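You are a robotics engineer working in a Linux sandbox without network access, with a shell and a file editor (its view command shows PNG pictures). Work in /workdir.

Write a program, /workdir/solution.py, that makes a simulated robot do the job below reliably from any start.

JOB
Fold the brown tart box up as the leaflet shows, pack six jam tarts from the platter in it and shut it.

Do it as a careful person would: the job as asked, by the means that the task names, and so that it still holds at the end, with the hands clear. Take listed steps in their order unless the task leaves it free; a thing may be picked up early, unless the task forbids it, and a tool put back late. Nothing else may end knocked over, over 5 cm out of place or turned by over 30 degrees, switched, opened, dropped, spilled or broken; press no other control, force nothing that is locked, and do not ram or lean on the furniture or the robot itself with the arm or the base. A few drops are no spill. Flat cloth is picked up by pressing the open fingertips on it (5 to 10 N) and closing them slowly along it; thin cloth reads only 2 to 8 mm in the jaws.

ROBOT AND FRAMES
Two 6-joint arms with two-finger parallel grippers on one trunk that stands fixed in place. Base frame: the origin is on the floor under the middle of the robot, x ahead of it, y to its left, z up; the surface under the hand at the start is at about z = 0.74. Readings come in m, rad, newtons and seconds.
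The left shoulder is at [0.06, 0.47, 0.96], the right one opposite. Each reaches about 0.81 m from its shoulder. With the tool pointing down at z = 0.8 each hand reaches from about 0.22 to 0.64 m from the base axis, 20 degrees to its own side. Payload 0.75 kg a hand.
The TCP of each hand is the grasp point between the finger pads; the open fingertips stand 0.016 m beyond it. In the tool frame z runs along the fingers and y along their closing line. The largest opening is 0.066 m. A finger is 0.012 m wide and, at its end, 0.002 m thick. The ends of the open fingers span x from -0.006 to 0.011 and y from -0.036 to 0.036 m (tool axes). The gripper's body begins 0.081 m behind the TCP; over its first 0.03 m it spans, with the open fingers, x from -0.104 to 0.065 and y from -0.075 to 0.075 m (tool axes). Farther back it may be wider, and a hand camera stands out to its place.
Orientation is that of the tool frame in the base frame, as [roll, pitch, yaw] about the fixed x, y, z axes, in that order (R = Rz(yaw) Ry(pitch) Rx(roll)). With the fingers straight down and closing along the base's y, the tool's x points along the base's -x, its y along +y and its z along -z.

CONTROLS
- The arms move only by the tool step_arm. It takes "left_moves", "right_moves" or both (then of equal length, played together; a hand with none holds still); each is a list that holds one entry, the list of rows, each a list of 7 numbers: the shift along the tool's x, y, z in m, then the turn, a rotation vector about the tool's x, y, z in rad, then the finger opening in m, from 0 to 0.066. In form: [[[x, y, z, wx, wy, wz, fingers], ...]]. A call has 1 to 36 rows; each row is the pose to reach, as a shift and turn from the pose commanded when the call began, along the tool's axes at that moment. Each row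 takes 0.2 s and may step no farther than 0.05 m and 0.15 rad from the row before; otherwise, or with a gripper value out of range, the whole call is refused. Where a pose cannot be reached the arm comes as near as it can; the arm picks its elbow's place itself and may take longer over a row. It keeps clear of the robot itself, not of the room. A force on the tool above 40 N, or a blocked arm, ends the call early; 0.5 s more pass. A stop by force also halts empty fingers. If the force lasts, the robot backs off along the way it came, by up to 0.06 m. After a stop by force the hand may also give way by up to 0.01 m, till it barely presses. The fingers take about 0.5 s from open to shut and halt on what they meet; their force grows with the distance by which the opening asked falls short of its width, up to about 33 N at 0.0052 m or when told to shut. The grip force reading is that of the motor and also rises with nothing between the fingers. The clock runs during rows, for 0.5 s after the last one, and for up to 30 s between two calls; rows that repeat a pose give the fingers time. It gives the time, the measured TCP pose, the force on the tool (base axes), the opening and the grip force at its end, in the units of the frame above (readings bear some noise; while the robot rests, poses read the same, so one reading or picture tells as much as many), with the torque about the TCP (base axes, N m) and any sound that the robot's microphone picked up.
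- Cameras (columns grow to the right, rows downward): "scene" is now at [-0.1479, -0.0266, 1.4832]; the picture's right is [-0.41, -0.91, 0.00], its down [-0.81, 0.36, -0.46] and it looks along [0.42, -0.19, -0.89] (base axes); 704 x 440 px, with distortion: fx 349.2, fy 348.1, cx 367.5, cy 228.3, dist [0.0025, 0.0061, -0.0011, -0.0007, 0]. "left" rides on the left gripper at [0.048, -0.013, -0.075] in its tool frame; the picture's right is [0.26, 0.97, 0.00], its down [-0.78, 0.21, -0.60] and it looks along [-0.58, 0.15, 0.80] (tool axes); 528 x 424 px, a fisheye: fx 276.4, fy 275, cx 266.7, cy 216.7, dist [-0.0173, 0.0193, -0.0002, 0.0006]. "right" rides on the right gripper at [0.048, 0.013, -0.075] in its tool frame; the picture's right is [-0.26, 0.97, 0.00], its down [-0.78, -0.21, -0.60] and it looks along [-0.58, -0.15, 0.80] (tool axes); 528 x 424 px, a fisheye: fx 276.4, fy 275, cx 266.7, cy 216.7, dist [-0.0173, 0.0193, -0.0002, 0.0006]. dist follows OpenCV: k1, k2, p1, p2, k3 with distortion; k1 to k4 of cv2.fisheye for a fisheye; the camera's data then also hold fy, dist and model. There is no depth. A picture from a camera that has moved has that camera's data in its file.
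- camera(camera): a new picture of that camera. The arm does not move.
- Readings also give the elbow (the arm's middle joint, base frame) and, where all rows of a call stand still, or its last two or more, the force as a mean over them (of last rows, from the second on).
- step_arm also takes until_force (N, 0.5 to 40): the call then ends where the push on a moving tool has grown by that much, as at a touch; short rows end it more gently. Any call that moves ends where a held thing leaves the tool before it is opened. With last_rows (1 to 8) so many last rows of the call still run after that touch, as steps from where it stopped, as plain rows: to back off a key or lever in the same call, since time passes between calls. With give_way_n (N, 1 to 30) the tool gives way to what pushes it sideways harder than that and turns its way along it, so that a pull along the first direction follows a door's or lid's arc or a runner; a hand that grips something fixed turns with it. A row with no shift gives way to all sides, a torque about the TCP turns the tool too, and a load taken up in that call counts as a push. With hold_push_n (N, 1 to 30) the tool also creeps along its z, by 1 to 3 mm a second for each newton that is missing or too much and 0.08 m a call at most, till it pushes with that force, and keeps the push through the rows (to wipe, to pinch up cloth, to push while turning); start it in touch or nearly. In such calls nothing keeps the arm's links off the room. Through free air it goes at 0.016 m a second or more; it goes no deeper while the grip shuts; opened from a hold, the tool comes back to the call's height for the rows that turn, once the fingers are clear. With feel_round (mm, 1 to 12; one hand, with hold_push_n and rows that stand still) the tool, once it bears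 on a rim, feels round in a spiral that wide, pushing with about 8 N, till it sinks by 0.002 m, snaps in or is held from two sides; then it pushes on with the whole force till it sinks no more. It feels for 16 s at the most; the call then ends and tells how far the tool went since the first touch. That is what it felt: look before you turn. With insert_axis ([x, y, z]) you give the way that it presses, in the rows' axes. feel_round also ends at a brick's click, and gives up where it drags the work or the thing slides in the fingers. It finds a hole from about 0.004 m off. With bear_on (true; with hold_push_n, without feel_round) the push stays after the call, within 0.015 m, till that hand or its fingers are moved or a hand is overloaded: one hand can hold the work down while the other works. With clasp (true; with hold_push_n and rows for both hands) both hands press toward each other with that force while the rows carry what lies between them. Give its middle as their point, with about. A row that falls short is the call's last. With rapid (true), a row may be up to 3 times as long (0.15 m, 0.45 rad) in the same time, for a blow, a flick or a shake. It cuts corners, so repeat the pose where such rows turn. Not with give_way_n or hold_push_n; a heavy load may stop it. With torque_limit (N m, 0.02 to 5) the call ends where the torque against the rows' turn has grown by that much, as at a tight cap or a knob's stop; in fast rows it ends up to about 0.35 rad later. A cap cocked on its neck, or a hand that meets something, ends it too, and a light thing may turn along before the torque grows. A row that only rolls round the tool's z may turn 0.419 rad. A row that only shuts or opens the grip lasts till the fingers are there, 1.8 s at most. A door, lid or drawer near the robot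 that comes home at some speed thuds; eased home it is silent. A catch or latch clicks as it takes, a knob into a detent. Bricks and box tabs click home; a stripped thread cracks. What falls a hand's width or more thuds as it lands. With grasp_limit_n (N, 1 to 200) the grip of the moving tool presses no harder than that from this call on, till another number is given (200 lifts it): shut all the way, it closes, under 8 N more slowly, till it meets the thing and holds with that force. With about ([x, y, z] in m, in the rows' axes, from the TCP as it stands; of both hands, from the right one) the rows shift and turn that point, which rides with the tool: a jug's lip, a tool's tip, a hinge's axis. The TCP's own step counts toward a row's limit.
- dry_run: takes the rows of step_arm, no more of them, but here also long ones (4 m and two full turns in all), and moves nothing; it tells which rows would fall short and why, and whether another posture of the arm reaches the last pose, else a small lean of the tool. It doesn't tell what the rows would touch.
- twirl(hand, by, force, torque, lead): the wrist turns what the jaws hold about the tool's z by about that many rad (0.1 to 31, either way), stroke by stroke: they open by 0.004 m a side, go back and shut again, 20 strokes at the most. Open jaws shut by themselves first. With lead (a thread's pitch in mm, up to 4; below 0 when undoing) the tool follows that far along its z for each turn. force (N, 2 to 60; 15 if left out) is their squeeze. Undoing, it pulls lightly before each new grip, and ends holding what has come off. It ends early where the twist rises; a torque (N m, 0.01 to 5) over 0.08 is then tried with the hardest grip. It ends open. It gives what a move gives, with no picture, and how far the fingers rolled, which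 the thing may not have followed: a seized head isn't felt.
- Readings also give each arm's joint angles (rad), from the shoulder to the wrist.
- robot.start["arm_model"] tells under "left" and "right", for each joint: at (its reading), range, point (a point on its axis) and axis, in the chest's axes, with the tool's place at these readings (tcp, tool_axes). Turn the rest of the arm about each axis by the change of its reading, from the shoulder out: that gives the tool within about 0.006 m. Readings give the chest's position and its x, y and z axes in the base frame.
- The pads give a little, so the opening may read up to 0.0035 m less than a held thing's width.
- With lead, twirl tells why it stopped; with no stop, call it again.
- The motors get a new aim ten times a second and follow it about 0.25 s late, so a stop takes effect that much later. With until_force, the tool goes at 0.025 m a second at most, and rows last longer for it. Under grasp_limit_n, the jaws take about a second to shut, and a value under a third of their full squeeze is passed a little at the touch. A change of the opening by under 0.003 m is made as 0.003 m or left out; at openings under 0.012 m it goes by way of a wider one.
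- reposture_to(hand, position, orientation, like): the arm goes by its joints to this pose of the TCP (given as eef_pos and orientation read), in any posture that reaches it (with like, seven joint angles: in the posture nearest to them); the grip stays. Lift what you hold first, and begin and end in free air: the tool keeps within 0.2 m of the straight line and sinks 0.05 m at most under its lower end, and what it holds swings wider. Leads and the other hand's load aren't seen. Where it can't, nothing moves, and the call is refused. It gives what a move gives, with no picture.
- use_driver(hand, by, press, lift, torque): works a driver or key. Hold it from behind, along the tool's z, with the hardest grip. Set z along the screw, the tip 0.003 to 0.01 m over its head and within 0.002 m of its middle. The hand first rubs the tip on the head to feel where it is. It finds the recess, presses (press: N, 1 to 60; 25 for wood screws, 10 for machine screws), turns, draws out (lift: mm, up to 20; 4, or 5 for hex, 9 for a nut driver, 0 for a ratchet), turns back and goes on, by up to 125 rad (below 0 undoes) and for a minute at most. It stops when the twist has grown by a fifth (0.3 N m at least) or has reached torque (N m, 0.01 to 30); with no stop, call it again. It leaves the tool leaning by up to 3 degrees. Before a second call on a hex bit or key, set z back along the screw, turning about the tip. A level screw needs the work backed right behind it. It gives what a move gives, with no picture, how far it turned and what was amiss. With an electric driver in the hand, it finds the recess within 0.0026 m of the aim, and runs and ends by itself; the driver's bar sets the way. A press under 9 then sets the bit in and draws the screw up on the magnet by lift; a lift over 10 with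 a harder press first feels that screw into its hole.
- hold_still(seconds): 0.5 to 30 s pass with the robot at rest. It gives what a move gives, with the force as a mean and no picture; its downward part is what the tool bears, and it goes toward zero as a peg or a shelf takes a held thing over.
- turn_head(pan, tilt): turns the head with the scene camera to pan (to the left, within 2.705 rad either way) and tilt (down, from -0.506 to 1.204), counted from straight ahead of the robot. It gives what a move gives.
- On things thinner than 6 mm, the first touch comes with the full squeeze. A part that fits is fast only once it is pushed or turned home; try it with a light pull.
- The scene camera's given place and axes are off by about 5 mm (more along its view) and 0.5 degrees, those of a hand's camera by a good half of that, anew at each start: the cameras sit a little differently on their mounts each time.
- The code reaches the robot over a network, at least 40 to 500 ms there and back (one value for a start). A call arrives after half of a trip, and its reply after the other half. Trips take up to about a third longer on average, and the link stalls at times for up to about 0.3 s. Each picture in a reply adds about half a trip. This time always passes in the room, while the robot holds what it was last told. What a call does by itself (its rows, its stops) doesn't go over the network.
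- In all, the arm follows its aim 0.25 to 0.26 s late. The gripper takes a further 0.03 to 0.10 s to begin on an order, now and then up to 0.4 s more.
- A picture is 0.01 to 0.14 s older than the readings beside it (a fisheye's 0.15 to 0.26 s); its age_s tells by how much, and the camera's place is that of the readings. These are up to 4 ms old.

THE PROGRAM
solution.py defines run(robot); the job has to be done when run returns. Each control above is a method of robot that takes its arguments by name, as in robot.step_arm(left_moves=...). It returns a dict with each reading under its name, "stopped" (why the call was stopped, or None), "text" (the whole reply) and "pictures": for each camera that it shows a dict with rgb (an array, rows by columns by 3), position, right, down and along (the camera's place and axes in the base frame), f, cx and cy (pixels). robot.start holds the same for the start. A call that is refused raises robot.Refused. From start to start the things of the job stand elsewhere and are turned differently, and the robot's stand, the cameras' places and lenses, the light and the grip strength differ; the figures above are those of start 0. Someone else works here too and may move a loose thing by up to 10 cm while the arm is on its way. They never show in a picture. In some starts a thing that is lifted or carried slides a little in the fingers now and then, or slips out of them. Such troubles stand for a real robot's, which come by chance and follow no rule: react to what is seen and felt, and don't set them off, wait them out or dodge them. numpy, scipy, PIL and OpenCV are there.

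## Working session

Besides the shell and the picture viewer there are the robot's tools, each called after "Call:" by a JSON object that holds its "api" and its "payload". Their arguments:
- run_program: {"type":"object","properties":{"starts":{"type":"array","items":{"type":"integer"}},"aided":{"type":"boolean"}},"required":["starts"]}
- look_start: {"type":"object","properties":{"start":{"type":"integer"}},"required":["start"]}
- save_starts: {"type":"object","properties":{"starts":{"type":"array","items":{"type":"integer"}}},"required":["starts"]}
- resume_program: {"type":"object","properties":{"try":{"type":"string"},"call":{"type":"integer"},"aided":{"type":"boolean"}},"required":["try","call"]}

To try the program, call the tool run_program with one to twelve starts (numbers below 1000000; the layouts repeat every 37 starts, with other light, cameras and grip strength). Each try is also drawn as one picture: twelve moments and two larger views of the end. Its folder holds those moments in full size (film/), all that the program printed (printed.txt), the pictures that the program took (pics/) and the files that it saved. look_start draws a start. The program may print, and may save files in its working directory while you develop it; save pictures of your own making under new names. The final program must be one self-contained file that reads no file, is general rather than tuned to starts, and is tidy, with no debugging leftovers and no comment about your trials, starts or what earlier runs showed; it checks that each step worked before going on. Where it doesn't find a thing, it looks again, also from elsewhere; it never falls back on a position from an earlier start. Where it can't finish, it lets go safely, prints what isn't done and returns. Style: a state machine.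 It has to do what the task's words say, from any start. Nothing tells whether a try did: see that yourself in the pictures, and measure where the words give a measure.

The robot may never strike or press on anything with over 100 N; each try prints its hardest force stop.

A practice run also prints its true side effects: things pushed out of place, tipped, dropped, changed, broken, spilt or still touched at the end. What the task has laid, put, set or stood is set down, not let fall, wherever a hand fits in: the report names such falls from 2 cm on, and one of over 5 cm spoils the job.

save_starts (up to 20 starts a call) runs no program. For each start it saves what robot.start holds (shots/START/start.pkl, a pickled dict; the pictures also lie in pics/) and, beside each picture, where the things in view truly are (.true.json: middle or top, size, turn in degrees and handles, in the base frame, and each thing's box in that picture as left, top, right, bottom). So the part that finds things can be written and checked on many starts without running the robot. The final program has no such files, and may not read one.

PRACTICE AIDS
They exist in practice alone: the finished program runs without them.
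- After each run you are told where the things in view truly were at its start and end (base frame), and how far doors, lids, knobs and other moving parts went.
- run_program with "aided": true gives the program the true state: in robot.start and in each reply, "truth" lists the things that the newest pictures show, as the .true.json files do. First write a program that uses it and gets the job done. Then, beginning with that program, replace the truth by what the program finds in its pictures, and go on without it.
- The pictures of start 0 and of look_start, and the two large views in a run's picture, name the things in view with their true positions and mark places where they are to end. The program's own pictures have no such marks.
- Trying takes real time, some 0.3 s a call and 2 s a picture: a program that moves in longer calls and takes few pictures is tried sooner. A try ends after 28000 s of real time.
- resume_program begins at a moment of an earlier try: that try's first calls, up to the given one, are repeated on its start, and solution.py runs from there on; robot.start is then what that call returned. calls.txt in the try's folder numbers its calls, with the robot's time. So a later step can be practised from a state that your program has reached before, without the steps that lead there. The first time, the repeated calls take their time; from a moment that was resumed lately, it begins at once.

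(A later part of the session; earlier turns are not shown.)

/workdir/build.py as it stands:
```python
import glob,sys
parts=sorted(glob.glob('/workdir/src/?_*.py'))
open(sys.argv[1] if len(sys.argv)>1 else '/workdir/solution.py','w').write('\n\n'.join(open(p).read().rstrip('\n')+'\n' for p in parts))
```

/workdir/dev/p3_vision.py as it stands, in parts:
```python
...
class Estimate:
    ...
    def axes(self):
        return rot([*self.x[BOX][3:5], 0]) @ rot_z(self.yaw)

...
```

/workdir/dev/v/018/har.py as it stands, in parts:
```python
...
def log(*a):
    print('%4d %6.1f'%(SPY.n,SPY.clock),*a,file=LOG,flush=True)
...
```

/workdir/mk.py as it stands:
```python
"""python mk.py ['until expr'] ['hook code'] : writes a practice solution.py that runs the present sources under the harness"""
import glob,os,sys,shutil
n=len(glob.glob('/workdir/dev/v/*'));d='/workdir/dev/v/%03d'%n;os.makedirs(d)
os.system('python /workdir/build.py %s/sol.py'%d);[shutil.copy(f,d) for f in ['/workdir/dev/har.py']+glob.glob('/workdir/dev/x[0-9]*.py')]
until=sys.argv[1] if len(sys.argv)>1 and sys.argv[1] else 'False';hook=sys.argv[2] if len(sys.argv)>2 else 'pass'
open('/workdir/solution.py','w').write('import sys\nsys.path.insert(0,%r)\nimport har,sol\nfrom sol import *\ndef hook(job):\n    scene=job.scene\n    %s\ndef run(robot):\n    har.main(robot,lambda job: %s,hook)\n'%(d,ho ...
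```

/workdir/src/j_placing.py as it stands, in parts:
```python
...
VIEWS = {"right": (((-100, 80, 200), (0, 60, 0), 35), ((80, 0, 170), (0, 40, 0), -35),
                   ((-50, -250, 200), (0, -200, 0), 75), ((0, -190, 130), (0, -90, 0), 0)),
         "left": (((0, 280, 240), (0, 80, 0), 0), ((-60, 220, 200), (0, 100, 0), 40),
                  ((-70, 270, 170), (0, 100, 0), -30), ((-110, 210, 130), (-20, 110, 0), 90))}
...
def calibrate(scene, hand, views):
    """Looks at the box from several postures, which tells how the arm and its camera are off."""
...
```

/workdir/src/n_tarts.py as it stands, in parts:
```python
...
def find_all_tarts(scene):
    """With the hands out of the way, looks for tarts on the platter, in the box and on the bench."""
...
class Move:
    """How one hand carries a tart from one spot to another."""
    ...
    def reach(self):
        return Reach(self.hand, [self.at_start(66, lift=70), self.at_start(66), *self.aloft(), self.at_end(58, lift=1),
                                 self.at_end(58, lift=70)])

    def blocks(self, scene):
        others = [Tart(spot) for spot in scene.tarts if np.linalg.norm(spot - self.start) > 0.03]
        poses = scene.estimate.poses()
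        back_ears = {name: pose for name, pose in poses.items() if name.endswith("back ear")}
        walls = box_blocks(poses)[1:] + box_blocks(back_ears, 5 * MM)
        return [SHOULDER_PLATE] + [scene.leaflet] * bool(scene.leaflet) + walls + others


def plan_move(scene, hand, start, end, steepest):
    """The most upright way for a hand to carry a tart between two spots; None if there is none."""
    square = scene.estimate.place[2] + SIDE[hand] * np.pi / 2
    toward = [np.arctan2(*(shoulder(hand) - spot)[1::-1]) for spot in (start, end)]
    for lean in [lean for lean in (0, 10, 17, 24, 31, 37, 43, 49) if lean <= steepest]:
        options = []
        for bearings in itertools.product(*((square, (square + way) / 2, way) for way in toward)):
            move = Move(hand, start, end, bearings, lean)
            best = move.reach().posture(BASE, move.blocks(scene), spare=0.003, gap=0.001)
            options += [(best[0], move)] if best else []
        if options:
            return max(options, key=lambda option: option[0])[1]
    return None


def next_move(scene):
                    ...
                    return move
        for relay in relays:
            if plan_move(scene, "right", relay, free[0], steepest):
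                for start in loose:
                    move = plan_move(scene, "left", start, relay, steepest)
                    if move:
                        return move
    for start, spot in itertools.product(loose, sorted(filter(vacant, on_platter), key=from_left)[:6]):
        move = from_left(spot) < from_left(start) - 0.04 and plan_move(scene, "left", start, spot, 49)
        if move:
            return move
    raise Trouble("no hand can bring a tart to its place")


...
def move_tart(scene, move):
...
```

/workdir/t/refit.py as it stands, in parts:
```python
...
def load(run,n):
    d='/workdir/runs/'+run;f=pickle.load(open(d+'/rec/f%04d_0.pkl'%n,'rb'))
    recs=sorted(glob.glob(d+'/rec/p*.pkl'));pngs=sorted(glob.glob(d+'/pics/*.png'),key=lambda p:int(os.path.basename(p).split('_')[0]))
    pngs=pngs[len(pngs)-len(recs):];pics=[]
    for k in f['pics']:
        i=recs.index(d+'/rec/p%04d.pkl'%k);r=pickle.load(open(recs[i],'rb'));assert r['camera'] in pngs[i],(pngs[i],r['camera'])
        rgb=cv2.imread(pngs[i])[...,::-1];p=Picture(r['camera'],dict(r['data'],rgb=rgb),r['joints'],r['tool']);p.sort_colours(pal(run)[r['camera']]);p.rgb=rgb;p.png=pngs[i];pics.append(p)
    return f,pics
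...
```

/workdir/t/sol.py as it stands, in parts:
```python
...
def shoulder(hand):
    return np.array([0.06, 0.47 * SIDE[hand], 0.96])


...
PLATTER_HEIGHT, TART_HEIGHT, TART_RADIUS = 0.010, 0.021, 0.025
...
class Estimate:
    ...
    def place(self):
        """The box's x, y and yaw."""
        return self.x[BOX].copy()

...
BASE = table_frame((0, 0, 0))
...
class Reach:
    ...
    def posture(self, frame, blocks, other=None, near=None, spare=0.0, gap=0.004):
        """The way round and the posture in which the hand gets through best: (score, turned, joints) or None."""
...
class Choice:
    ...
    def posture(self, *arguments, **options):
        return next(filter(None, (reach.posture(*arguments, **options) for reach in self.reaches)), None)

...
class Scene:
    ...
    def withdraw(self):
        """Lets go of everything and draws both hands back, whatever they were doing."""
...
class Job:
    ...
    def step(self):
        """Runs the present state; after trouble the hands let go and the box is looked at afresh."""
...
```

```bash
cd /workdir/t; (python mock.py "[136,164,171,0,1,2,3,4]" > /tmp/m1.txt 2>&1 &) ; sleep 3; python mock.py "[140,141,5,6,7,8,9,10]" > /tmp/m2.txt 2>&1; sleep 20; cat /tmp/m1.txt /tmp/m2.txt
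```

```text
136 ok clock 1128 cpu 19 pics 160 tartmoves 13 raise_(425,-210,-6) break_(425,-275,-3) break_(410,-190,-10) fold_l(405,-155,-0)
164 ok clock 1081 cpu 18 pics 160 tartmoves 11 raise_(410,-225,-1) break_(425,-275,-3) break_(410,-190,-10) fold_l(405,-155,-0)
171 ok clock 1122 cpu 22 pics 164 tartmoves 12 learn_(383,-165,15) raise_(425,-210,-6) break_(425,-275,-3) break_(410,-190,-10) fold_l(405,-155,-0)
0 ok clock 1178 cpu 25 pics 170 tartmoves 9 learn_(290,-254,0) PUSHl[40.  1.] raise_(395,-270,-6) break_(380,-270,-2) break_(410,-275,-3) PUSHp[ 0. 40.] break_(410,-190,-10) fold_l(390,-155,-0)
1 ok clock 1106 cpu 20 pics 164 tartmoves 11 learn_(371,-104,0) raise_(425,-210,-6) break_(425,-275,-3) break_(410,-190,-10) fold_l(405,-155,-0)
2 ok clock 1079 cpu 20 pics 164 tartmoves 10 learn_(409,-248,2) raise_(425,-210,-6) break_(425,-275,-3) break_(410,-190,-10) fold_l(405,-155,-0)
3 ok clock 1100 cpu 16 pics 158 tartmoves 12 learn_(439,-229,-7) break_(425,-275,-3) break_(425,-190,-10) fold_l(405,-155,-0)
4 ok clock 1110 cpu 22 pics 162 tartmoves 11 learn_(428,-52,-25) raise_(425,-210,-6) break_(425,-275,-3) break_(410,-190,-10) fold_l(405,-155,-0)
140 FAIL close_front there is no room to work on the box ['close_front', 'make_room'] raise_(282,-197,4) PUSHl[0. 0.] PUSHp[ 0. 40.] raise_(365,-165,-11) raise_(380,-150,-16) raise_(365,-195,-21) fold_e(380,-180,-11) fold_e(350,-210,-11) square(395,-150,-21) break_(335,-210,-12) break_(350,-275,-3)
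141 ok clock 1125 cpu 32 pics 177 tartmoves 8 learn_(357,-286,-23) raise_(395,-285,-1) break_(350,-285,-7) break_(425,-290,-3) break_(425,-320,-3) PUSHp[ 0. 40.] close_(398,-190,-8) fold_l(420,-155,-0) pack_t(385,-140,-3)
5 ok clock 1014 cpu 14 pics 160 tartmoves 7 raise_(425,-210,-6) break_(425,-275,-3) break_(425,-190,-10) fold_l(405,-155,-0)
6 ok clock 1006 cpu 16 pics 164 tartmoves 7 learn_(389,-242,10) raise_(425,-210,-6) break_(425,-275,-3) break_(410,-190,-10) fold_l(405,-155,-0)
7 ok clock 1099 cpu 22 pics 160 tartmoves 11 raise_(425,-210,-6) break_(425,-275,-3) break_(410,-190,-10) fold_l(405,-155,-0)
8 ok clock 1102 cpu 17 pics 160 tartmoves 11 raise_(425,-210,-6) break_(425,-275,-3) break_(425,-190,-10) fold_l(405,-155,-0)
9 ok clock 1091 cpu 19 pics 158 tartmoves 11 raise_(425,-210,-6) break_(425,-275,-3) break_(425,-190,-10) fold_l(405,-155,-0)
10 ok clock 1097 cpu 17 pics 160 tartmoves 11 raise_(410,-210,-6) break_(425,-275,-3) break_(410,-190,-10) fold_l(405,-155,-0)
```

```bash
cd /workdir; echo ------; cat dev/har.py; ls runs | tail -20
```

```text
"""Practice harness: logs, records pictures, saves and restores checkpoints."""
import os,sys,pickle,glob,time,traceback,zlib
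import sol
from sol import *
np.set_printoptions(precision=1,suppress=True,linewidth=220)
TN={'left side':'far side','right side':'near side','left front ear':'far front ear','right front ear':'near front ear','left back ear':'far back ear','right back ear':'near back ear','front wall':'front','wall top':'top','inner wall':'inner','back wall':'back','lid':'lid','lid flap':'flap','left lid wing':'far wing','right lid wing':'near wing'}
def short(f): return ''.join(w[0] for w in f.split()) if ' ' in f else f[:3]
LOG=None
def log(*a):
    print('%4d %6.1f'%(SPY.n,SPY.clock),*a,file=LOG,flush=True)
class Spy:
    def __init__(s,robot,n=0):
        s._r=robot;s.n=n;s.start=robot.start;s.Refused=robot.Refused;s.truth={};s.fresh={};s.tarts=[];s.datas={};s.note(robot.start)
    def note(s,r):
        s.last=r;s.clock=r.get('clock',getattr(s,'clock',0))
        if r.get('pictures') and r.get('truth'):
            for t in r['truth']:
                k=t['name'].replace('brown tart box ','');s.truth[k]=t;s.fresh[k]=t
            s.tarts=[t['centre'] for t in r['truth'] if t['name']=='jam tart']
    def __getattr__(s,k):
        f=getattr(s._r,k)
        def g(**a):
            try: r=f(**a)
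            except s.Refused as e: s.n+=1;log('   REFUSED',k,e);raise
            s.n+=1;s.note(r)
            if k=='camera': s.datas[a['camera']]=r['pictures'][a['camera']]
            ex=[l[:160] for l in r['text'].split('\n') if any(w in l for w in('sound','click','thud','stopped','reach','heard'))]
            if ex: log('   !',k,ex)
            return r
        return g
def truth_now():
    T={TN[k]:t['now'] for k,t in SPY.fresh.items() if k in TN};b=SPY.fresh.get('brown tart box')
    return T,None if b is None else np.array([*b['centre'][:2],wrap(b['yaw']-180,360)*DEG,b['tilt']])
def T(tag='',cams=('scene','right','left'),need=('top','inner','front')):
    SPY.fresh={}
    for c in cams:
        SPY.camera(camera=c);A,b=truth_now()
        if all(k in A for k in need): break
    log('  TRUE',tag,' '.join(short(f)+'%.0f'%v for f,v in A.items()),'' if b is None else b/[MM,MM,DEG,1]);return A
def patch():
    opic=Rig.picture
    def picture(self,camera):
        p=opic(self,camera);d=dict(SPY.datas[camera]);d.pop('rgb')
        p.rec=dict(camera=camera,data=d,n=SPY.n,joints=p.joints,tool=None if camera=='scene' else self.arms[camera].tool_reading,palette=self.palettes[camera],width=None if camera=='scene' else self.arms[camera].width,tarts=SPY.tarts)
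        pickle.dump(p.rec,open('rec/p%04d.pkl'%SPY.n,'wb'));return p
    Rig.picture=picture
    ofit=Fit.__init__
    def fit(self,e,pictures):
        before=e.angles;p0=e.place;ofit(self,e,pictures);T,b=truth_now();A=e.angles
        pickle.dump(dict(prior=self.prior,x=e.x,cov=e.cov,pics=[p.rec['n'] for p in pictures],T=T,box=b),open('rec/f%04d_%d.pkl'%(SPY.n,len(glob.glob('rec/f%04d*'%SPY.n))),'wb'))
        s=' '.join(short(f)+'%.0f'%A[f]+('/%.0f'%T[f] if f in T else '')+('*' if f in T and abs(T[f]-A[f])>5 else '') for f in FOLDS if abs(A[f])>2.5 or abs(T.get(f,0))>2.5)
        log('  fit',''.join(p.camera[0] for p in pictures),(self.agreement()*100).round(),'at',e.place/[MM,MM,DEG],'err',None if b is None else (e.place-b[:3])/[MM,MM,DEG],'TILT %.0f'%b[3] if b is not None and b[3] else '',s)
    Fit.__init__=fit
    olook=Scene.look
    def look(self,*a,**k): SPY.fresh={};return olook(self,*a,**k)
    Scene.look=look
    odo=Work.do
    def do(self,holds,*a,**k):
        try: return odo(self,holds,*a,**k)
        finally:
            f=[f for f in traceback.extract_stack()[:-1] if f.name not in('do','carry','arrive')][-1]
            log('    do',self.hand[0],f.name,f.lineno,'miss',self.fingertip()-self.last.middle,'w %.1f/%.0f'%(self.width,self.last.grip),'sq %.0f'%self.arm.squeeze,'F',(self.frame[1].T@self.arm.force).round())
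    Work.do=do
    def logged(name):
        f=getattr(sol,name)
        def g(*a,**k):
            log(' >',name,*[x for x in a if isinstance(x,(int,float,str))],*[x*1000 for x in a if isinstance(x,np.ndarray)]);r=f(*a,**k)
            if isinstance(r,(bool,int,np.ndarray)): log(' <',name,r*1000 if isinstance(r,np.ndarray) else r,*([np.array(min(SPY.tarts,key=lambda t:np.linalg.norm(t-r)))*1000] if name=='spot_tart' and SPY.tarts else []))
            return r
        setattr(sol,name,g)
    for name in 'push_aside move_box calibrate pinch_up crease_side sweep_ear hold_box_down squeeze_ear break_front_crease curl_inner_wall break_back_crease roll_front_wall latch_front_wall fold_by_grip hem_wing swing_lid_over tuck_flap press_lid_home move_tart spot_tart'.split():
        if hasattr(sol,name): logged(name)
    sol.print=lambda *a:(log('PRINT',*a),print(*a))
def key(r): return '%.1f_%08x'%(r['clock'],zlib.crc32(repr([list(r[h+'_joint angles']) for h in HANDS]).encode()))
def stages():
    S={k:v for k,v in vars(sol).items() if isinstance(v,Stage)}
    for k,d in vars(sol).items():
        if isinstance(d,dict) and k!='__builtins__': S.update({'%s%s'%(k,j):v for j,v in d.items() if isinstance(v,Stage)})
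    return S
def save(job):
    sc=job.scene;stage=sc.stage;sc.stage=next((k for k,v in stages().items() if v is stage),None);sc.rig.robot=None
    try: pickle.dump((SPY.n,job),open('ck/%04d_%.1f_%s.pkl'%(SPY.n,SPY.clock,job.state.__name__),'wb'))
    finally: sc.stage=stage;sc.rig.robot=SPY
def rebuild(d,now):
    n=max(int(l.split()[0]) for l in open(d+'/log.txt') if l.split()[2:3]==['=='] and float(l.split()[1])<now+0.2)
    _,job=pickle.load(open(sorted(glob.glob(d+'/ck/*.pkl'))[0],'rb'));sc=job.scene;sc.rig.robot=SPY;SPY.n=n
    f=pickle.load(open([f for f in sorted(glob.glob(d+'/rec/f*.pkl')) if int(os.path.basename(f)[1:5])<=n][-1],'rb'))
    e=sc.estimate;e.x,e.cov=f['x'],f['cov'];e.last_seen=e.angles;sc.rig.take(SPY.start)
    for h in HANDS: sc.rig.arms[h].restart();sc.rig.arms[h].grip=sc.rig.arms[h].width
    for h in HANDS: sc.rig.reposture(h,PARK[h])
    sc.see_things(sc.rig.picture('scene'));sc.look();job.state=close_front;log('rebuilt',d,n);return job
def main(robot,until=None,hook=None,source='*'):
    global SPY,LOG
    os.makedirs('ck',exist_ok=True);os.makedirs('rec',exist_ok=True);LOG=open('log.txt','w');SPY=Spy(robot);patch()
    if robot.start['clock']>0:
        start=os.getcwd().split('_start')[-1]
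        now=robot.start['clock'];files=[f for f in sorted(glob.glob('/workdir/runs/%s_start%s/ck/*.pkl'%(source,start))) if -0.2<now-float(os.path.basename(f).split('_')[1])<4]
        if files:
            files.sort(key=lambda f:(f.split('/')[3],float(os.path.basename(f).split('_')[1]),os.path.getmtime(f)))
            SPY.n,job=pickle.load(open(files[-1],'rb'));sc=job.scene;sc.rig.robot=SPY;sc.stage=stages().get(sc.stage);log('resumed',files[-1],now)
        else: job=rebuild('/workdir/runs/136_start'+start,now)
        job.runs={s:0 for s in STATES_OF_JOB}
    else: job=Job(SPY)
    if hook: hook(job)
    while job.state:
        save(job);log('==',job.state.__name__)
        if until and until(job): log('stopped by harness');return
        try: job.step()
        except Exception: log(traceback.format_exc());raise
    log('END')
155_start49
155_start50
155_start56
155_start59
155_start67
155_start68
155_start69
156_start59
157_start102
157_start105
157_start111
157_start75
157_start78
157_start81
157_start84
157_start87
157_start90
157_start93
157_start96
157_start99
```

```bash
cd /workdir; for r in runs/155_start*; do echo $r $(ls $r/ck 2>/dev/null| grep -E 'place_tart' | head -1); done; python - <<'E'
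import pickle,numpy as np
L=pickle.load(open('/workdir/t/layouts2.pkl','rb'))
for i in range(37):
    d=max(np.linalg.norm(np.array(t)-(0.06,0.47,0.96)) for t in L[i]['tarts'][:6])
    if d>0.62: print(i,round(d,3))
E
grep -n "" runs/155_start49/calls.txt | sed -n 1,3p
```

```text
runs/155_start26 0476_899.2_place_tart.pkl
runs/155_start33 0670_1317.0_place_tart.pkl
runs/155_start35 0465_799.2_place_tart.pkl
runs/155_start36 0492_807.7_place_tart.pkl
runs/155_start37
runs/155_start49 0548_1033.4_place_tart.pkl
runs/155_start50 0635_1057.4_place_tart.pkl
runs/155_start56 0728_1298.0_place_tart.pkl
runs/155_start59
runs/155_start67 0534_985.6_place_tart.pkl
runs/155_start68 0504_1053.3_place_tart.pkl
runs/155_start69 0485_840.3_place_tart.pkl
0 0.631
1 0.625
3 0.708
9 0.687
14 0.632
22 0.678
23 0.661
24 0.652
29 0.621
30 0.636
35 0.7
36 0.652
1:1 1.9 s reposture_to
2:2 3.9 s reposture_to
3:3 5.3 s turn_head
```

```bash
cd /workdir; cat > /tmp/hook.txt <<'E'
job.step()
har.log('used',sol.calibrate(scene,'left',VIEWS['left']));find_all_tarts(scene)
def fl(s): return np.linalg.norm(s-shoulder('left'))
for lean in (49,43):
    start=max(scene.tarts,key=fl)
    spots=[scene.platter.centre+scene.platter.axes@(x,y,PLATTER_HEIGHT) for x in (-0.05,0,0.05) for y in np.linspace(-0.1,0.1,5)]
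    spots=sorted([s for s in spots if all(np.linalg.norm((s-t)[:2])>0.07 for t in scene.tarts)],key=fl)
    har.log('vacant',len(spots));best=None
    spots=spots or [scene.platter.centre+scene.platter.axes@(0,0.19,0)]
    for end in spots+[start.copy()]:
        square=scene.estimate.place[2]+np.pi/2;toward=[np.arctan2(*(shoulder('left')-s)[1::-1]) for s in (start,end)]
        for b in itertools.product(*((square,(square+w)/2,w) for w in toward)):
            m=Move('left',start,end,b,lean);p=m.reach().posture(BASE,m.blocks(scene),spare=0.003,gap=0.001)
            if p and (best is None or p[0]>best[0]): best=(p[0],m)
        if best: break
    har.log('lean',lean,start*1000,best and best[1].end*1000)
    if best:
        try: sol.move_tart(scene,best[1])
        except Trouble as e: har.log('TROUBLE',e);scene.withdraw()
    find_all_tarts(scene);har.log('tarts',len(scene.tarts))
E
python mk.py "True" "$(cat /tmp/hook.txt)"
```

```text
/workdir/dev/v/019
```

Call:
{"api": "run_program", "payload": {"starts": [3,35,9,22], "aided": true}}

```text
start 3: the program ran to its end; ended at 56 s after 34 calls; force stops 0; side effects: none; picture: runs/158_start3/film.png
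truly, at the start (base frame, m): brown tart box middle [0.439, -0.214, 0.742], turned 173.0 degrees; jam tart middle [0.573, 0.11, 0.761], turned 18.0 degrees; brown tart box inside top [0.438, -0.215, 0.743], turned 173.0 degrees; jam tart middle [0.577, 0.196, 0.761], turned 42.0 degrees; jam tart middle [0.566, 0.018, 0.761], turned 32.0 degrees; jam tart middle [0.491, 0.204, 0.761], turned 78.0 degrees; jam tart middle [0.486, 0.11, 0.761], turned 1.0 degrees; jam tart middle [0.483, 0.027, 0.761], turned 43.0 degrees; brown tart box front wall middle [0.454, -0.091, 0.742], turned to -0.1 degrees (shut 90.0, open 0.0); brown tart box right front ear middle [0.338, -0.074, 0.742], turned to 0.0 degrees (shut 90.0, open 0.0); brown tart box wall top middle [0.458, -0.067, 0.742], turned to -0.0 degrees (shut 90.0, open 0.0); brown tart box right side middle [0.321, -0.198, 0.742], turned to 0.0 degrees (shut 90.0, open 0.0); brown tart box inner wall middle [0.461, -0.042, 0.742], turned to -0.0 degrees (shut 90.0, open 0.0); brown tart box left front ear middle [0.572, -0.104, 0.742], turned to 0.0 degrees (shut 90.0, open 0.0); brown tart box left side middle [0.556, -0.229, 0.742], turned to 0.0 degrees (shut 90.0, open 0.0); platter middle [0.529, 0.111, 0.745], turned -3.0 degrees
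truly, at the end (base frame, m): brown tart box middle [0.439, -0.214, 0.742], turned 173.0 degrees; jam tart middle [0.533, 0.292, 0.751], turned -25.0 degrees; brown tart box inside top [0.438, -0.215, 0.743], turned 173.0 degrees; jam tart middle [0.577, 0.196, 0.761], turned 42.0 degrees; jam tart middle [0.483, 0.027, 0.761], turned 43.0 degrees; jam tart middle [0.491, 0.204, 0.761], turned 78.0 degrees; jam tart middle [0.486, 0.11, 0.761], turned 1.0 degrees; jam tart middle [0.573, 0.11, 0.761], turned 18.0 degrees; brown tart box right lid wing middle [0.299, -0.442, 0.741], turned to 0.0 degrees (shut 90.0, open 0.0); brown tart box lid middle [0.408, -0.453, 0.741], turned to 0.0 degrees (shut 90.0, open 0.0); brown tart box lid flap middle [0.393, -0.566, 0.741], turned to 0.0 degrees (shut 90.0, open 0.0); brown tart box right back ear middle [0.306, -0.32, 0.742], turned to 0.0 degrees (shut 90.0, open 0.0); brown tart box back wall middle [0.423, -0.336, 0.742], turned to 0.0 degrees (shut 90.0, open 0.0); brown tart box left lid wing middle [0.515, -0.47, 0.741], turned to 0.0 degrees (shut 90.0, open 0.0); brown tart box right side middle [0.321, -0.198, 0.742], turned to 0.0 degrees (shut 90.0, open 0.0); brown tart box left back ear middle [0.54, -0.35, 0.742], turned to 0.0 degrees (shut 90.0, open 0.0)
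truly, parts that move: brown tart box front wall turns from 90 (shut) to 0 (open) degrees: -0.1 at the start, -0.1 to -0.1 on the way, -0.1 at the end; brown tart box right front ear turns from 90 (shut) to 0 (open) degrees: 0 at the start, 0 to 0 on the way, 0 at the end; brown tart box wall top turns from 90 (shut) to 0 (open) degrees: -0 at the start, -0 to -0 on the way, -0 at the end; brown tart box right side turns from 90 (shut) to 0 (open) degrees: 0 at the start, 0 to 0 on the way, 0 at the end; brown tart box inner wall turns from 90 (shut) to 0 (open) degrees: -0 at the start, -0 to -0 on the way, -0 at the end; brown tart box left front ear turns from 90 (shut) to 0 (open) degrees: 0 at the start, 0 to 0 on the way, 0 at the end; brown tart box left side turns from 90 (shut) to 0 (open) degrees: 0 at the start, 0 to 0 on the way, 0 at the end; brown tart box back wall turns from 90 (shut) to 0 (open) degrees: 0 at the start, 0 to 0 on the way, 0 at the end

start 35: the program ran to its end; ended at 43 s after 28 calls; force stops 0; side effects: none; picture: runs/158_start35/film.png
truly, at the start (base frame, m): brown tart box middle [0.487, -0.226, 0.741], turned 163.0 degrees; jam tart middle [0.531, 0.173, 0.761], turned 151.0 degrees; brown tart box inside top [0.486, -0.227, 0.743], turned 163.0 degrees; jam tart middle [0.465, 0.117, 0.761], turned 174.0 degrees; jam tart middle [0.603, 0.229, 0.761], turned 164.0 degrees; jam tart middle [0.518, 0.048, 0.761], turned -149.0 degrees; jam tart middle [0.59, 0.108, 0.761], turned 134.0 degrees; jam tart middle [0.653, 0.163, 0.761], turned 176.0 degrees; brown tart box right side middle [0.374, -0.192, 0.741], turned to 0.0 degrees (shut 90.0, open 0.0); platter middle [0.56, 0.139, 0.745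], turned 130.0 degrees; brown tart box right front ear middle [0.41, -0.072, 0.741], turned to 0.0 degrees (shut 90.0, open 0.0); brown tart box right back ear middle [0.338, -0.309, 0.741], turned to 0.0 degrees (shut 90.0, open 0.0); brown tart box front wall middle [0.523, -0.108, 0.741], turned to -0.0 degrees (shut 90.0, open 0.0); brown tart box wall top middle [0.53, -0.084, 0.741], turned to 0.0 degrees (shut 90.0, open 0.0); brown tart box inner wall middle [0.537, -0.061, 0.741], turned to 0.0 degrees (shut 90.0, open 0.0); brown tart box back wall middle [0.451, -0.344, 0.741], turned to -0.0 degrees (shut 90.0, open 0.0)
truly, at the end (base frame, m): brown tart box middle [0.487, -0.226, 0.741], turned 163.0 degrees; jam tart middle [0.712, 0.251, 0.751], turned -174.0 degrees; brown tart box inside top [0.486, -0.227, 0.743], turned 163.0 degrees; jam tart middle [0.465, 0.117, 0.761], turned 174.0 degrees; jam tart middle [0.603, 0.229, 0.761], turned 164.0 degrees; jam tart middle [0.518, 0.048, 0.761], turned -149.0 degrees; jam tart middle [0.59, 0.108, 0.761], turned 134.0 degrees; jam tart middle [0.531, 0.173, 0.761], turned 151.0 degrees; brown tart box right lid wing middle [0.312, -0.428, 0.741], turned to 0.0 degrees (shut 90.0, open 0.0); brown tart box lid middle [0.417, -0.457, 0.741], turned to 0.0 degrees (shut 90.0, open 0.0); brown tart box lid flap middle [0.384, -0.565, 0.741], turned to 0.0 degrees (shut 90.0, open 0.0); brown tart box right back ear middle [0.338, -0.309, 0.741], turned to 0.0 degrees (shut 90.0, open 0.0); brown tart box back wall middle [0.451, -0.344, 0.741], turned to -0.0 degrees (shut 90.0, open 0.0); brown tart box left lid wing middle [0.52, -0.491, 0.741], turned to 0.0 degrees (shut 90.0, open 0.0); brown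 tart box left back ear middle [0.564, -0.377, 0.741], turned to 0.0 degrees (shut 90.0, open 0.0); brown tart box right side middle [0.374, -0.192, 0.741], turned to 0.0 degrees (shut 90.0, open 0.0)
truly, parts that move: brown tart box right side turns from 90 (shut) to 0 (open) degrees: 0 at the start, 0 to 0 on the way, 0 at the end; brown tart box right front ear turns from 90 (shut) to 0 (open) degrees: 0 at the start, 0 to 0 on the way, 0 at the end; brown tart box right back ear turns from 90 (shut) to 0 (open) degrees: 0 at the start, 0 to 0 on the way, 0 at the end; brown tart box front wall turns from 90 (shut) to 0 (open) degrees: -0 at the start, -0 to -0 on the way, -0 at the end; brown tart box wall top turns from 90 (shut) to 0 (open) degrees: 0 at the start, 0 to 0 on the way, 0 at the end; brown tart box inner wall turns from 90 (shut) to 0 (open) degrees: 0 at the start, 0 to 0 on the way, 0 at the end; brown tart box back wall turns from 90 (shut) to 0 (open) degrees: -0 at the start, -0 to -0 on the way, -0 at the end; brown tart box right lid wing turns from 90 (shut) to 0 (open) degrees: 0 at the start, 0 to 0 on the way, 0 at the end

start 9: the program ran to its end; ended at 40 s after 31 calls; force stops 0; side effects: none; picture: runs/158_start9/film.png
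truly, at the start (base frame, m): brown tart box middle [0.449, -0.116, 0.741], turned -163.0 degrees; jam tart middle [0.547, 0.129, 0.761], turned -123.0 degrees; brown tart box inside top [0.45, -0.118, 0.743], turned -163.0 degrees; jam tart middle [0.633, 0.144, 0.761], turned -87.0 degrees; jam tart middle [0.613, 0.236, 0.761], turned -163.0 degrees; jam tart middle [0.594, 0.317, 0.761], turned -121.0 degrees; jam tart middle [0.528, 0.214, 0.761], turned -147.0 degrees; jam tart middle [0.512, 0.304, 0.761], turned -133.0 degrees; platter middle [0.572, 0.224, 0.745], turned -168.0 degrees; brown tart box right front ear middle [0.3, -0.031, 0.741], turned to 0.0 degrees (shut 90.0, open 0.0); brown tart box right side middle [0.336, -0.151, 0.741], turned to 0.0 degrees (shut 90.0, open 0.0); brown tart box front wall middle [0.413, 0.002, 0.741], turned to -0.0 degrees (shut 90.0, open 0.0); brown tart box wall top middle [0.406, 0.025, 0.741], turned to 0.0 degrees (shut 90.0, open 0.0); brown tart box inner wall middle [0.398, 0.049, 0.741], turned to 0.0 degrees (shut 90.0, open 0.0); brown tart box right back ear middle [0.372, -0.268, 0.741], turned to 0.0 degrees (shut 90.0, open 0.0); brown tart box back wall middle [0.485, -0.234, 0.741], turned to -0.0 degrees (shut 90.0, open 0.0)
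truly, at the end (base frame, m): brown tart box middle [0.449, -0.116, 0.741], turned -163.0 degrees; jam tart middle [0.547, 0.129, 0.761], turned -123.0 degrees; brown tart box inside top [0.45, -0.118, 0.743], turned -163.0 degrees; jam tart middle [0.622, 0.179, 0.761], turned -87.0 degrees; jam tart middle [0.613, 0.236, 0.761], turned -163.0 degrees; jam tart middle [0.594, 0.317, 0.761], turned -121.0 degrees; jam tart middle [0.528, 0.214, 0.761], turned -147.0 degrees; jam tart middle [0.512, 0.304, 0.761], turned -133.0 degrees; brown tart box right lid wing middle [0.417, -0.382, 0.741], turned to 0.0 degrees (shut 90.0, open 0.0); brown tart box right back ear middle [0.372, -0.268, 0.741], turned to 0.0 degrees (shut 90.0, open 0.0); brown tart box lid middle [0.52, -0.347, 0.741], turned to 0.0 degrees (shut 90.0, open 0.0); brown tart box lid flap middle [0.553, -0.455, 0.741], turned to 0.0 degrees (shut 90.0, open 0.0); brown tart box back wall middle [0.485, -0.234, 0.741], turned to -0.0 degrees (shut 90.0, open 0.0)
truly, parts that move: brown tart box right front ear turns from 90 (shut) to 0 (open) degrees: 0 at the start, 0 to 0 on the way, 0 at the end; brown tart box right side turns from 90 (shut) to 0 (open) degrees: 0 at the start, 0 to 0 on the way, 0 at the end; brown tart box front wall turns from 90 (shut) to 0 (open) degrees: -0 at the start, -0 to -0 on the way, -0 at the end; brown tart box wall top turns from 90 (shut) to 0 (open) degrees: 0 at the start, 0 to 0 on the way, 0 at the end; brown tart box inner wall turns from 90 (shut) to 0 (open) degrees: 0 at the start, 0 to 0 on the way, 0 at the end; brown tart box right back ear turns from 90 (shut) to 0 (open) degrees: 0 at the start, 0 to 0 on the way, 0 at the end; brown tart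 box back wall turns from 90 (shut) to 0 (open) degrees: -0 at the start, -0 to -0 on the way, -0 at the end; brown tart box left front ear turns from 90 (shut) to 0 (open) degrees: 0 at the start, 0 to 0 on the way, 0 at the end

start 22: the program ran to its end; ended at 58 s after 37 calls; force stops 0; side effects: none; picture: runs/158_start22/film.png
truly, at the start (base frame, m): brown tart box middle [0.427, -0.218, 0.741], turned -175.0 degrees; jam tart middle [0.397, 0.181, 0.761], turned -56.0 degrees; brown tart box inside top [0.427, -0.22, 0.743], turned -175.0 degrees; jam tart middle [0.548, 0.06, 0.761], turned -58.0 degrees; jam tart middle [0.463, 0.078, 0.761], turned -82.0 degrees; jam tart middle [0.57, 0.144, 0.761], turned -22.0 degrees; jam tart middle [0.374, 0.101, 0.761], turned -68.0 degrees; jam tart middle [0.479, 0.164, 0.761], turned -98.0 degrees; brown tart box front wall middle [0.416, -0.096, 0.741], turned to -0.0 degrees (shut 90.0, open 0.0); brown tart box right side middle [0.31, -0.229, 0.741], turned to 0.0 degrees (shut 90.0, open 0.0); brown tart box right front ear middle [0.298, -0.105, 0.741], turned to 0.0 degrees (shut 90.0, open 0.0); brown tart box wall top middle [0.413, -0.071, 0.741], turned to 0.0 degrees (shut 90.0, open 0.0); brown tart box inner wall middle [0.411, -0.046, 0.741], turned to 0.0 degrees (shut 90.0, open 0.0); platter middle [0.472, 0.122, 0.745], turned -103.0 degrees; brown tart box left side middle [0.545, -0.207, 0.741], turned to 0.0 degrees (shut 90.0, open 0.0); brown tart box left front ear middle [0.533, -0.082, 0.741], turned to 0.0 degrees (shut 90.0, open 0.0)
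truly, at the end (base frame, m): brown tart box middle [0.427, -0.218, 0.741], turned -175.0 degrees; jam tart middle [0.28, 0.158, 0.751], turned -58.0 degrees; brown tart box inside top [0.427, -0.22, 0.743], turned -175.0 degrees; jam tart middle [0.397, 0.181, 0.761], turned -56.0 degrees; jam tart middle [0.463, 0.078, 0.761], turned -82.0 degrees; jam tart middle [0.57, 0.144, 0.761], turned -22.0 degrees; jam tart middle [0.374, 0.101, 0.761], turned -68.0 degrees; jam tart middle [0.479, 0.164, 0.761], turned -98.0 degrees; brown tart box right lid wing middle [0.342, -0.472, 0.741], turned to 0.0 degrees (shut 90.0, open 0.0); brown tart box right back ear middle [0.321, -0.351, 0.741], turned to 0.0 degrees (shut 90.0, open 0.0); brown tart box lid middle [0.45, -0.458, 0.741], turned to 0.0 degrees (shut 90.0, open 0.0); brown tart box back wall middle [0.439, -0.341, 0.741], turned to -0.0 degrees (shut 90.0, open 0.0); brown tart box lid flap middle [0.461, -0.572, 0.741], turned to 0.0 degrees (shut 90.0, open 0.0); brown tart box right side middle [0.31, -0.229, 0.741], turned to 0.0 degrees (shut 90.0, open 0.0); brown tart box left lid wing middle [0.559, -0.451, 0.741], turned to 0.0 degrees (shut 90.0, open 0.0); brown tart box left back ear middle [0.556, -0.329, 0.741], turned to 0.0 degrees (shut 90.0, open 0.0)
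truly, parts that move: brown tart box front wall turns from 90 (shut) to 0 (open) degrees: -0 at the start, -0 to -0 on the way, -0 at the end; brown tart box right side turns from 90 (shut) to 0 (open) degrees: 0 at the start, 0 to 0 on the way, 0 at the end; brown tart box right front ear turns from 90 (shut) to 0 (open) degrees: 0 at the start, 0 to 0 on the way, 0 at the end; brown tart box wall top turns from 90 (shut) to 0 (open) degrees: 0 at the start, 0 to 0 on the way, 0 at the end; brown tart box inner wall turns from 90 (shut) to 0 (open) degrees: 0 at the start, 0 to 0 on the way, 0 at the end; brown tart box left side turns from 90 (shut) to 0 (open) degrees: 0 at the start, 0 to 0 on the way, 0 at the end; brown tart box left front ear turns from 90 (shut) to 0 (open) degrees: 0 at the start, 0 to 0 on the way, 0 at the end; brown tart box back wall turns from 90 (shut) to 0 (open) degrees: -0 at the start, -0 to -0 on the way, -0 at the end
```

```bash
cd /workdir; for s in 3 35 9 22; do echo == $s; grep -vE "fit|==" runs/158_start$s/log.txt | cut -c1-170 | tail -22; done
```

```text
== 3
  12   17.1  < calibrate 2
  12   17.1 used 2
  15   22.4 vacant 0
  15   22.4 lean 49 [567.4  20.9 750. ] None
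  17   22.4 tarts 6
  17   22.4 vacant 0
  17   22.4 lean 43 [567.5  20.9 750. ] [535.9 301.7 740. ]
  17   22.4  > move_tart
  18   30.4  > spot_tart left [567.5  20.9 750. ]
  19   30.4  < spot_tart [569.3  23.7 750. ] [566.  18. 761.]
  20   32.1     do l move_tart 2672 miss [ 0.5  0.2 -1.1] w 66.0/66 sq 0 F [-1. -0.  1.]
  24   36.6  > spot_tart left [569.3  23.7 750. ]
  25   36.6  < spot_tart [567.2  24.9 750. ] [566.  18. 761.]
  26   38.5     do l move_tart 2674 miss [-0.6  0.4 -2.2] w 66.0/66 sq 0 F [-4.  3.  2.]
  27   41.8     do l move_tart 2675 miss [ 0.2  0.2 -2.1] w 45.2/0 sq 1 F [-4.  3.  1.]
  28   45.3     do l move_tart 2678 miss [ 0.2  2.9 -0.4] w 45.2/0 sq 2 F [-4.  0.  2.]
  29   46.8     do l move_tart 2681 miss [-0.6  0.1  0.1] w 45.2/0 sq 2 F [-5.  1.  1.]
  30   49.9     do l move_tart 2684 miss [-0.4 -0.5  0.7] w 58.3/58 sq 0 F [ 1. -0. -2.]
  30   49.9  > spot_tart left [535.9 301.7 740. ]
  31   49.9  < spot_tart [534.7 296.7 740. ] [533. 292. 751.]
  34   55.0 tarts 6
  34   55.0 stopped by harness
== 35
   9   12.4  < calibrate 1
   9   12.4 used 1
  12   17.6 vacant 0
  12   17.6 lean 49 [654.1 162.4 750. ] None
  14   17.6 tarts 6
  14   17.6 vacant 0
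  14   17.6 lean 43 [653.7 162.  750. ] [709.7 259.6 740. ]
  14   17.6  > move_tart
  15   24.7  > spot_tart left [653.7 162.  750. ]
  16   24.7  < spot_tart [651.7 165.7 750. ] [653. 163. 761.]
  17   26.3     do l move_tart 2672 miss [ 0.6 -0.1  1.6] w 66.0/66 sq 0 F [ 1. -1.  1.]
  18   27.3  > spot_tart left [651.7 165.7 750. ]
  19   27.3  < spot_tart [650.  166.6 750. ] [653. 163. 761.]
  20   29.0     do l move_tart 2674 miss [-0.2  0.4 -2.2] w 66.0/66 sq 0 F [-4.  3.  2.]
  21   32.8     do l move_tart 2675 miss [ 1.8  2.  -1.2] w 41.9/0 sq 3 F [-3.  2.  2.]
  22   35.0     do l move_tart 2678 miss [-0.6  4.9 -1.7] w 41.9/0 sq 4 F [-6.  2.  2.]
  23   36.5     do l move_tart 2681 miss [-0.9 -1.4 -0.5] w 41.9/0 sq 3 F [-4.  1.  1.]
  24   38.7     do l move_tart 2684 miss [-1.7  0.1 -2. ] w 57.8/58 sq 0 F [ 6. -2. -2.]
  24   38.7  > spot_tart left [709.7 259.6 740. ]
  25   38.7  < spot_tart [709.8 253.4 740. ] [712. 251. 751.]
  28   42.8 tarts 6
  28   42.8 stopped by harness
== 9
   6    7.4  > calibrate left
  12   14.5  < calibrate 2
  12   14.5 used 2
  15   19.2 vacant 0
  15   19.2 lean 49 [625.4 148.2 750. ] None
  17   19.2 tarts 6
  17   19.2 vacant 0
  17   19.2 lean 43 [625.3 147.7 750. ] [522.5 413.8 740. ]
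  17   19.2  > move_tart
  18   26.1  > spot_tart left [625.3 147.7 750. ]
  19   26.1  < spot_tart [637.1 145.5 750. ] [622. 179. 761.]
  20   27.5     do l move_tart 2672 miss [1.5 0.2 1.6] w 65.9/66 sq 0 F [-4.  2.  1.]
  24   31.4  > spot_tart left [637.1 145.5 750. ]
  25   31.4 TROUBLE a tart isn't where it should be
  31   39.8 tarts 6
  31   39.8 stopped by harness
== 22
  15   19.6  < calibrate 3
  15   19.6 used 3
  18   24.7 vacant 0
  18   24.7 lean 49 [542.3  56.3 750. ] None
  20   24.7 tarts 6
  20   24.7 vacant 0
  20   24.7 lean 43 [542.5  56.2 750. ] [280.2 155.5 740. ]
  20   24.7  > move_tart
  21   32.9  > spot_tart left [542.5  56.2 750. ]
  22   32.9  < spot_tart [545.4  58.4 750. ] [548.  60. 761.]
  23   34.5     do l move_tart 2672 miss [ 0.5 -1.4  0.5] w 66.0/66 sq 0 F [-4.  3.  2.]
  27   38.8  > spot_tart left [545.4  58.4 750. ]
  28   38.8  < spot_tart [544.8  60.6 750. ] [548.  60. 761.]
  29   40.6     do l move_tart 2674 miss [0.6 0.1 2.4] w 66.0/66 sq 0 F [-3.  1.  2.]
  30   44.5     do l move_tart 2675 miss [1.2 0.4 1.9] w 43.3/0 sq 3 F [-3.  2.  2.]
  31   48.0     do l move_tart 2678 miss [ 1.8 -0.8  2.4] w 43.2/0 sq 3 F [0. 1. 2.]
  32   49.5     do l move_tart 2681 miss [-0.7  1.2 -0.2] w 43.2/0 sq 2 F [-1.  2.  2.]
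  33   52.0     do l move_tart 2684 miss [-0.8  0.8  1.8] w 58.2/58 sq 0 F [-0. -0. -2.]
  33   52.0  > spot_tart left [280.2 155.5 740. ]
  34   52.0  < spot_tart [278.2 155.5 740. ] [280. 158. 751.]
  37   57.6 tarts 6
  37   57.6 stopped by harness
```

```bash
cd /workdir; sed -i 's/(0, 10, 17, 24, 31, 37, 43, 49)/(0, 10, 17, 24, 31, 37, 43)/; s/plan_move(scene, "left", start, spot, 49)/plan_move(scene, "left", start, spot, 43)/' src/n_tarts.py; grep -n "43)" src/n_tarts.py; for f in runs/15[0-5]_start*/log.txt; do grep -A1 -H "! step_arm.*stopped" $f | grep -v "left the tool" | grep -A1 -i "force" | cut -c1-260 ; done | head -60
```

```text
96:    for lean in [lean for lean in (0, 10, 17, 24, 31, 37, 43) if lean <= steepest]:
139:        move = from_left(spot) < from_left(start) - 0.04 and plan_move(scene, "left", start, spot, 43)
runs/151_start16/log.txt: 474  818.5    ! step_arm ['stopped in row 21 (right hand): the force on the tool passed its limit at 43 N (the readings are from after the stop); the commanded pose is now the measured on']
runs/151_start16/log.txt- 474  818.5     do r hem_wing 2371 miss [ 7.2 -3.1  9.8] w 36.5/16 sq 2 F [-0. -1.  5.]
runs/151_start2/log.txt: 126  182.0    ! step_arm ['stopped in row 4 (right hand): the force on the tool passed its limit at 40 N (the readings are from after the stop); the commanded pose is now the measured one']
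runs/151_start2/log.txt- 126  182.0     do r pinch_up 1847 miss [-1.  -3.8 -0.3] w 64.7/51 sq 0 F [-0. -0.  2.]
runs/152_start17/log.txt: 171  229.2    ! step_arm ['stopped in row 3 (right hand): the force on the tool passed its limit at 40 N (the readings are from after the stop); the commanded pose is now the measured one']
runs/152_start17/log.txt- 171  229.2     do r pinch_up 1853 miss [ 1.5 -0.3 -0. ] w 60.1/47 sq 0 F [0. 0. 1.]
runs/152_start32/log.txt: 337  591.9    ! step_arm ['stopped in row 2 (right hand): the force on the tool passed its limit at 40 N (the readings are from after the stop); the commanded pose is now the measured one']
runs/152_start32/log.txt- 342  599.5   fit s [97.] at [ 410.3 -194.   -11.6] err [ 7.3  5.  -0.6]  fro67/23* top16/-0* inn71/58* bac22/22 fs69/70 ffe63/63 fbe85/84 ns72/70 nfe66/61 nbe87
runs/152_start33/log.txt: 348  631.8    ! step_arm ['stopped in row 3 (right hand): the force on the tool passed its limit at 40 N (the readings are from after the stop); the commanded pose is now the measured one']
runs/152_start33/log.txt- 348  631.8     do r slide_box 1707 miss [13.8 -2.2 -0. ] w 60.0/60 sq 0 F [ 0. -0.  1.]
runs/155_start36/log.txt:  68   90.5    ! step_arm ['stopped in row 3 (right hand): the force on the tool passed its limit at 40 N (the readings are from after the stop); the commanded pose is now the measured one']
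runs/155_start36/log.txt-  68   90.5     do r pinch_up 1865 miss [ 0.9 -2.1 -0.7] w 60.5/47 sq 0 F [-3. -1.  0.]
```

```bash
cd /workdir; for s in 90 96 99; do echo == $s; cat runs/157_start$s/printed.txt; grep -vE "s (step_arm|camera|turn_head|reposture_to)$" runs/157_start$s/calls.txt | head; done
```

```text
== 90
Trying again, as the right hand was stopped (stopped in row 2 (right hand): the force on the tool passed its limit at 40 N (the readings are from after the stop); the commanded pose is now the measured one).
Trying again, as the left hand slid off the inner wall.
Trying again, as a tart isn't where it should be.
== 96
Trying again, as the right hand was stopped (stopped in row 4 (right hand): the force on the tool passed its limit at 40 N (the readings are from after the stop); the commanded pose is now the measured one).
Trying again, as the left hand slid off the inner wall.
== 99
Trying again, as the right hand was stopped (out of reach).
```

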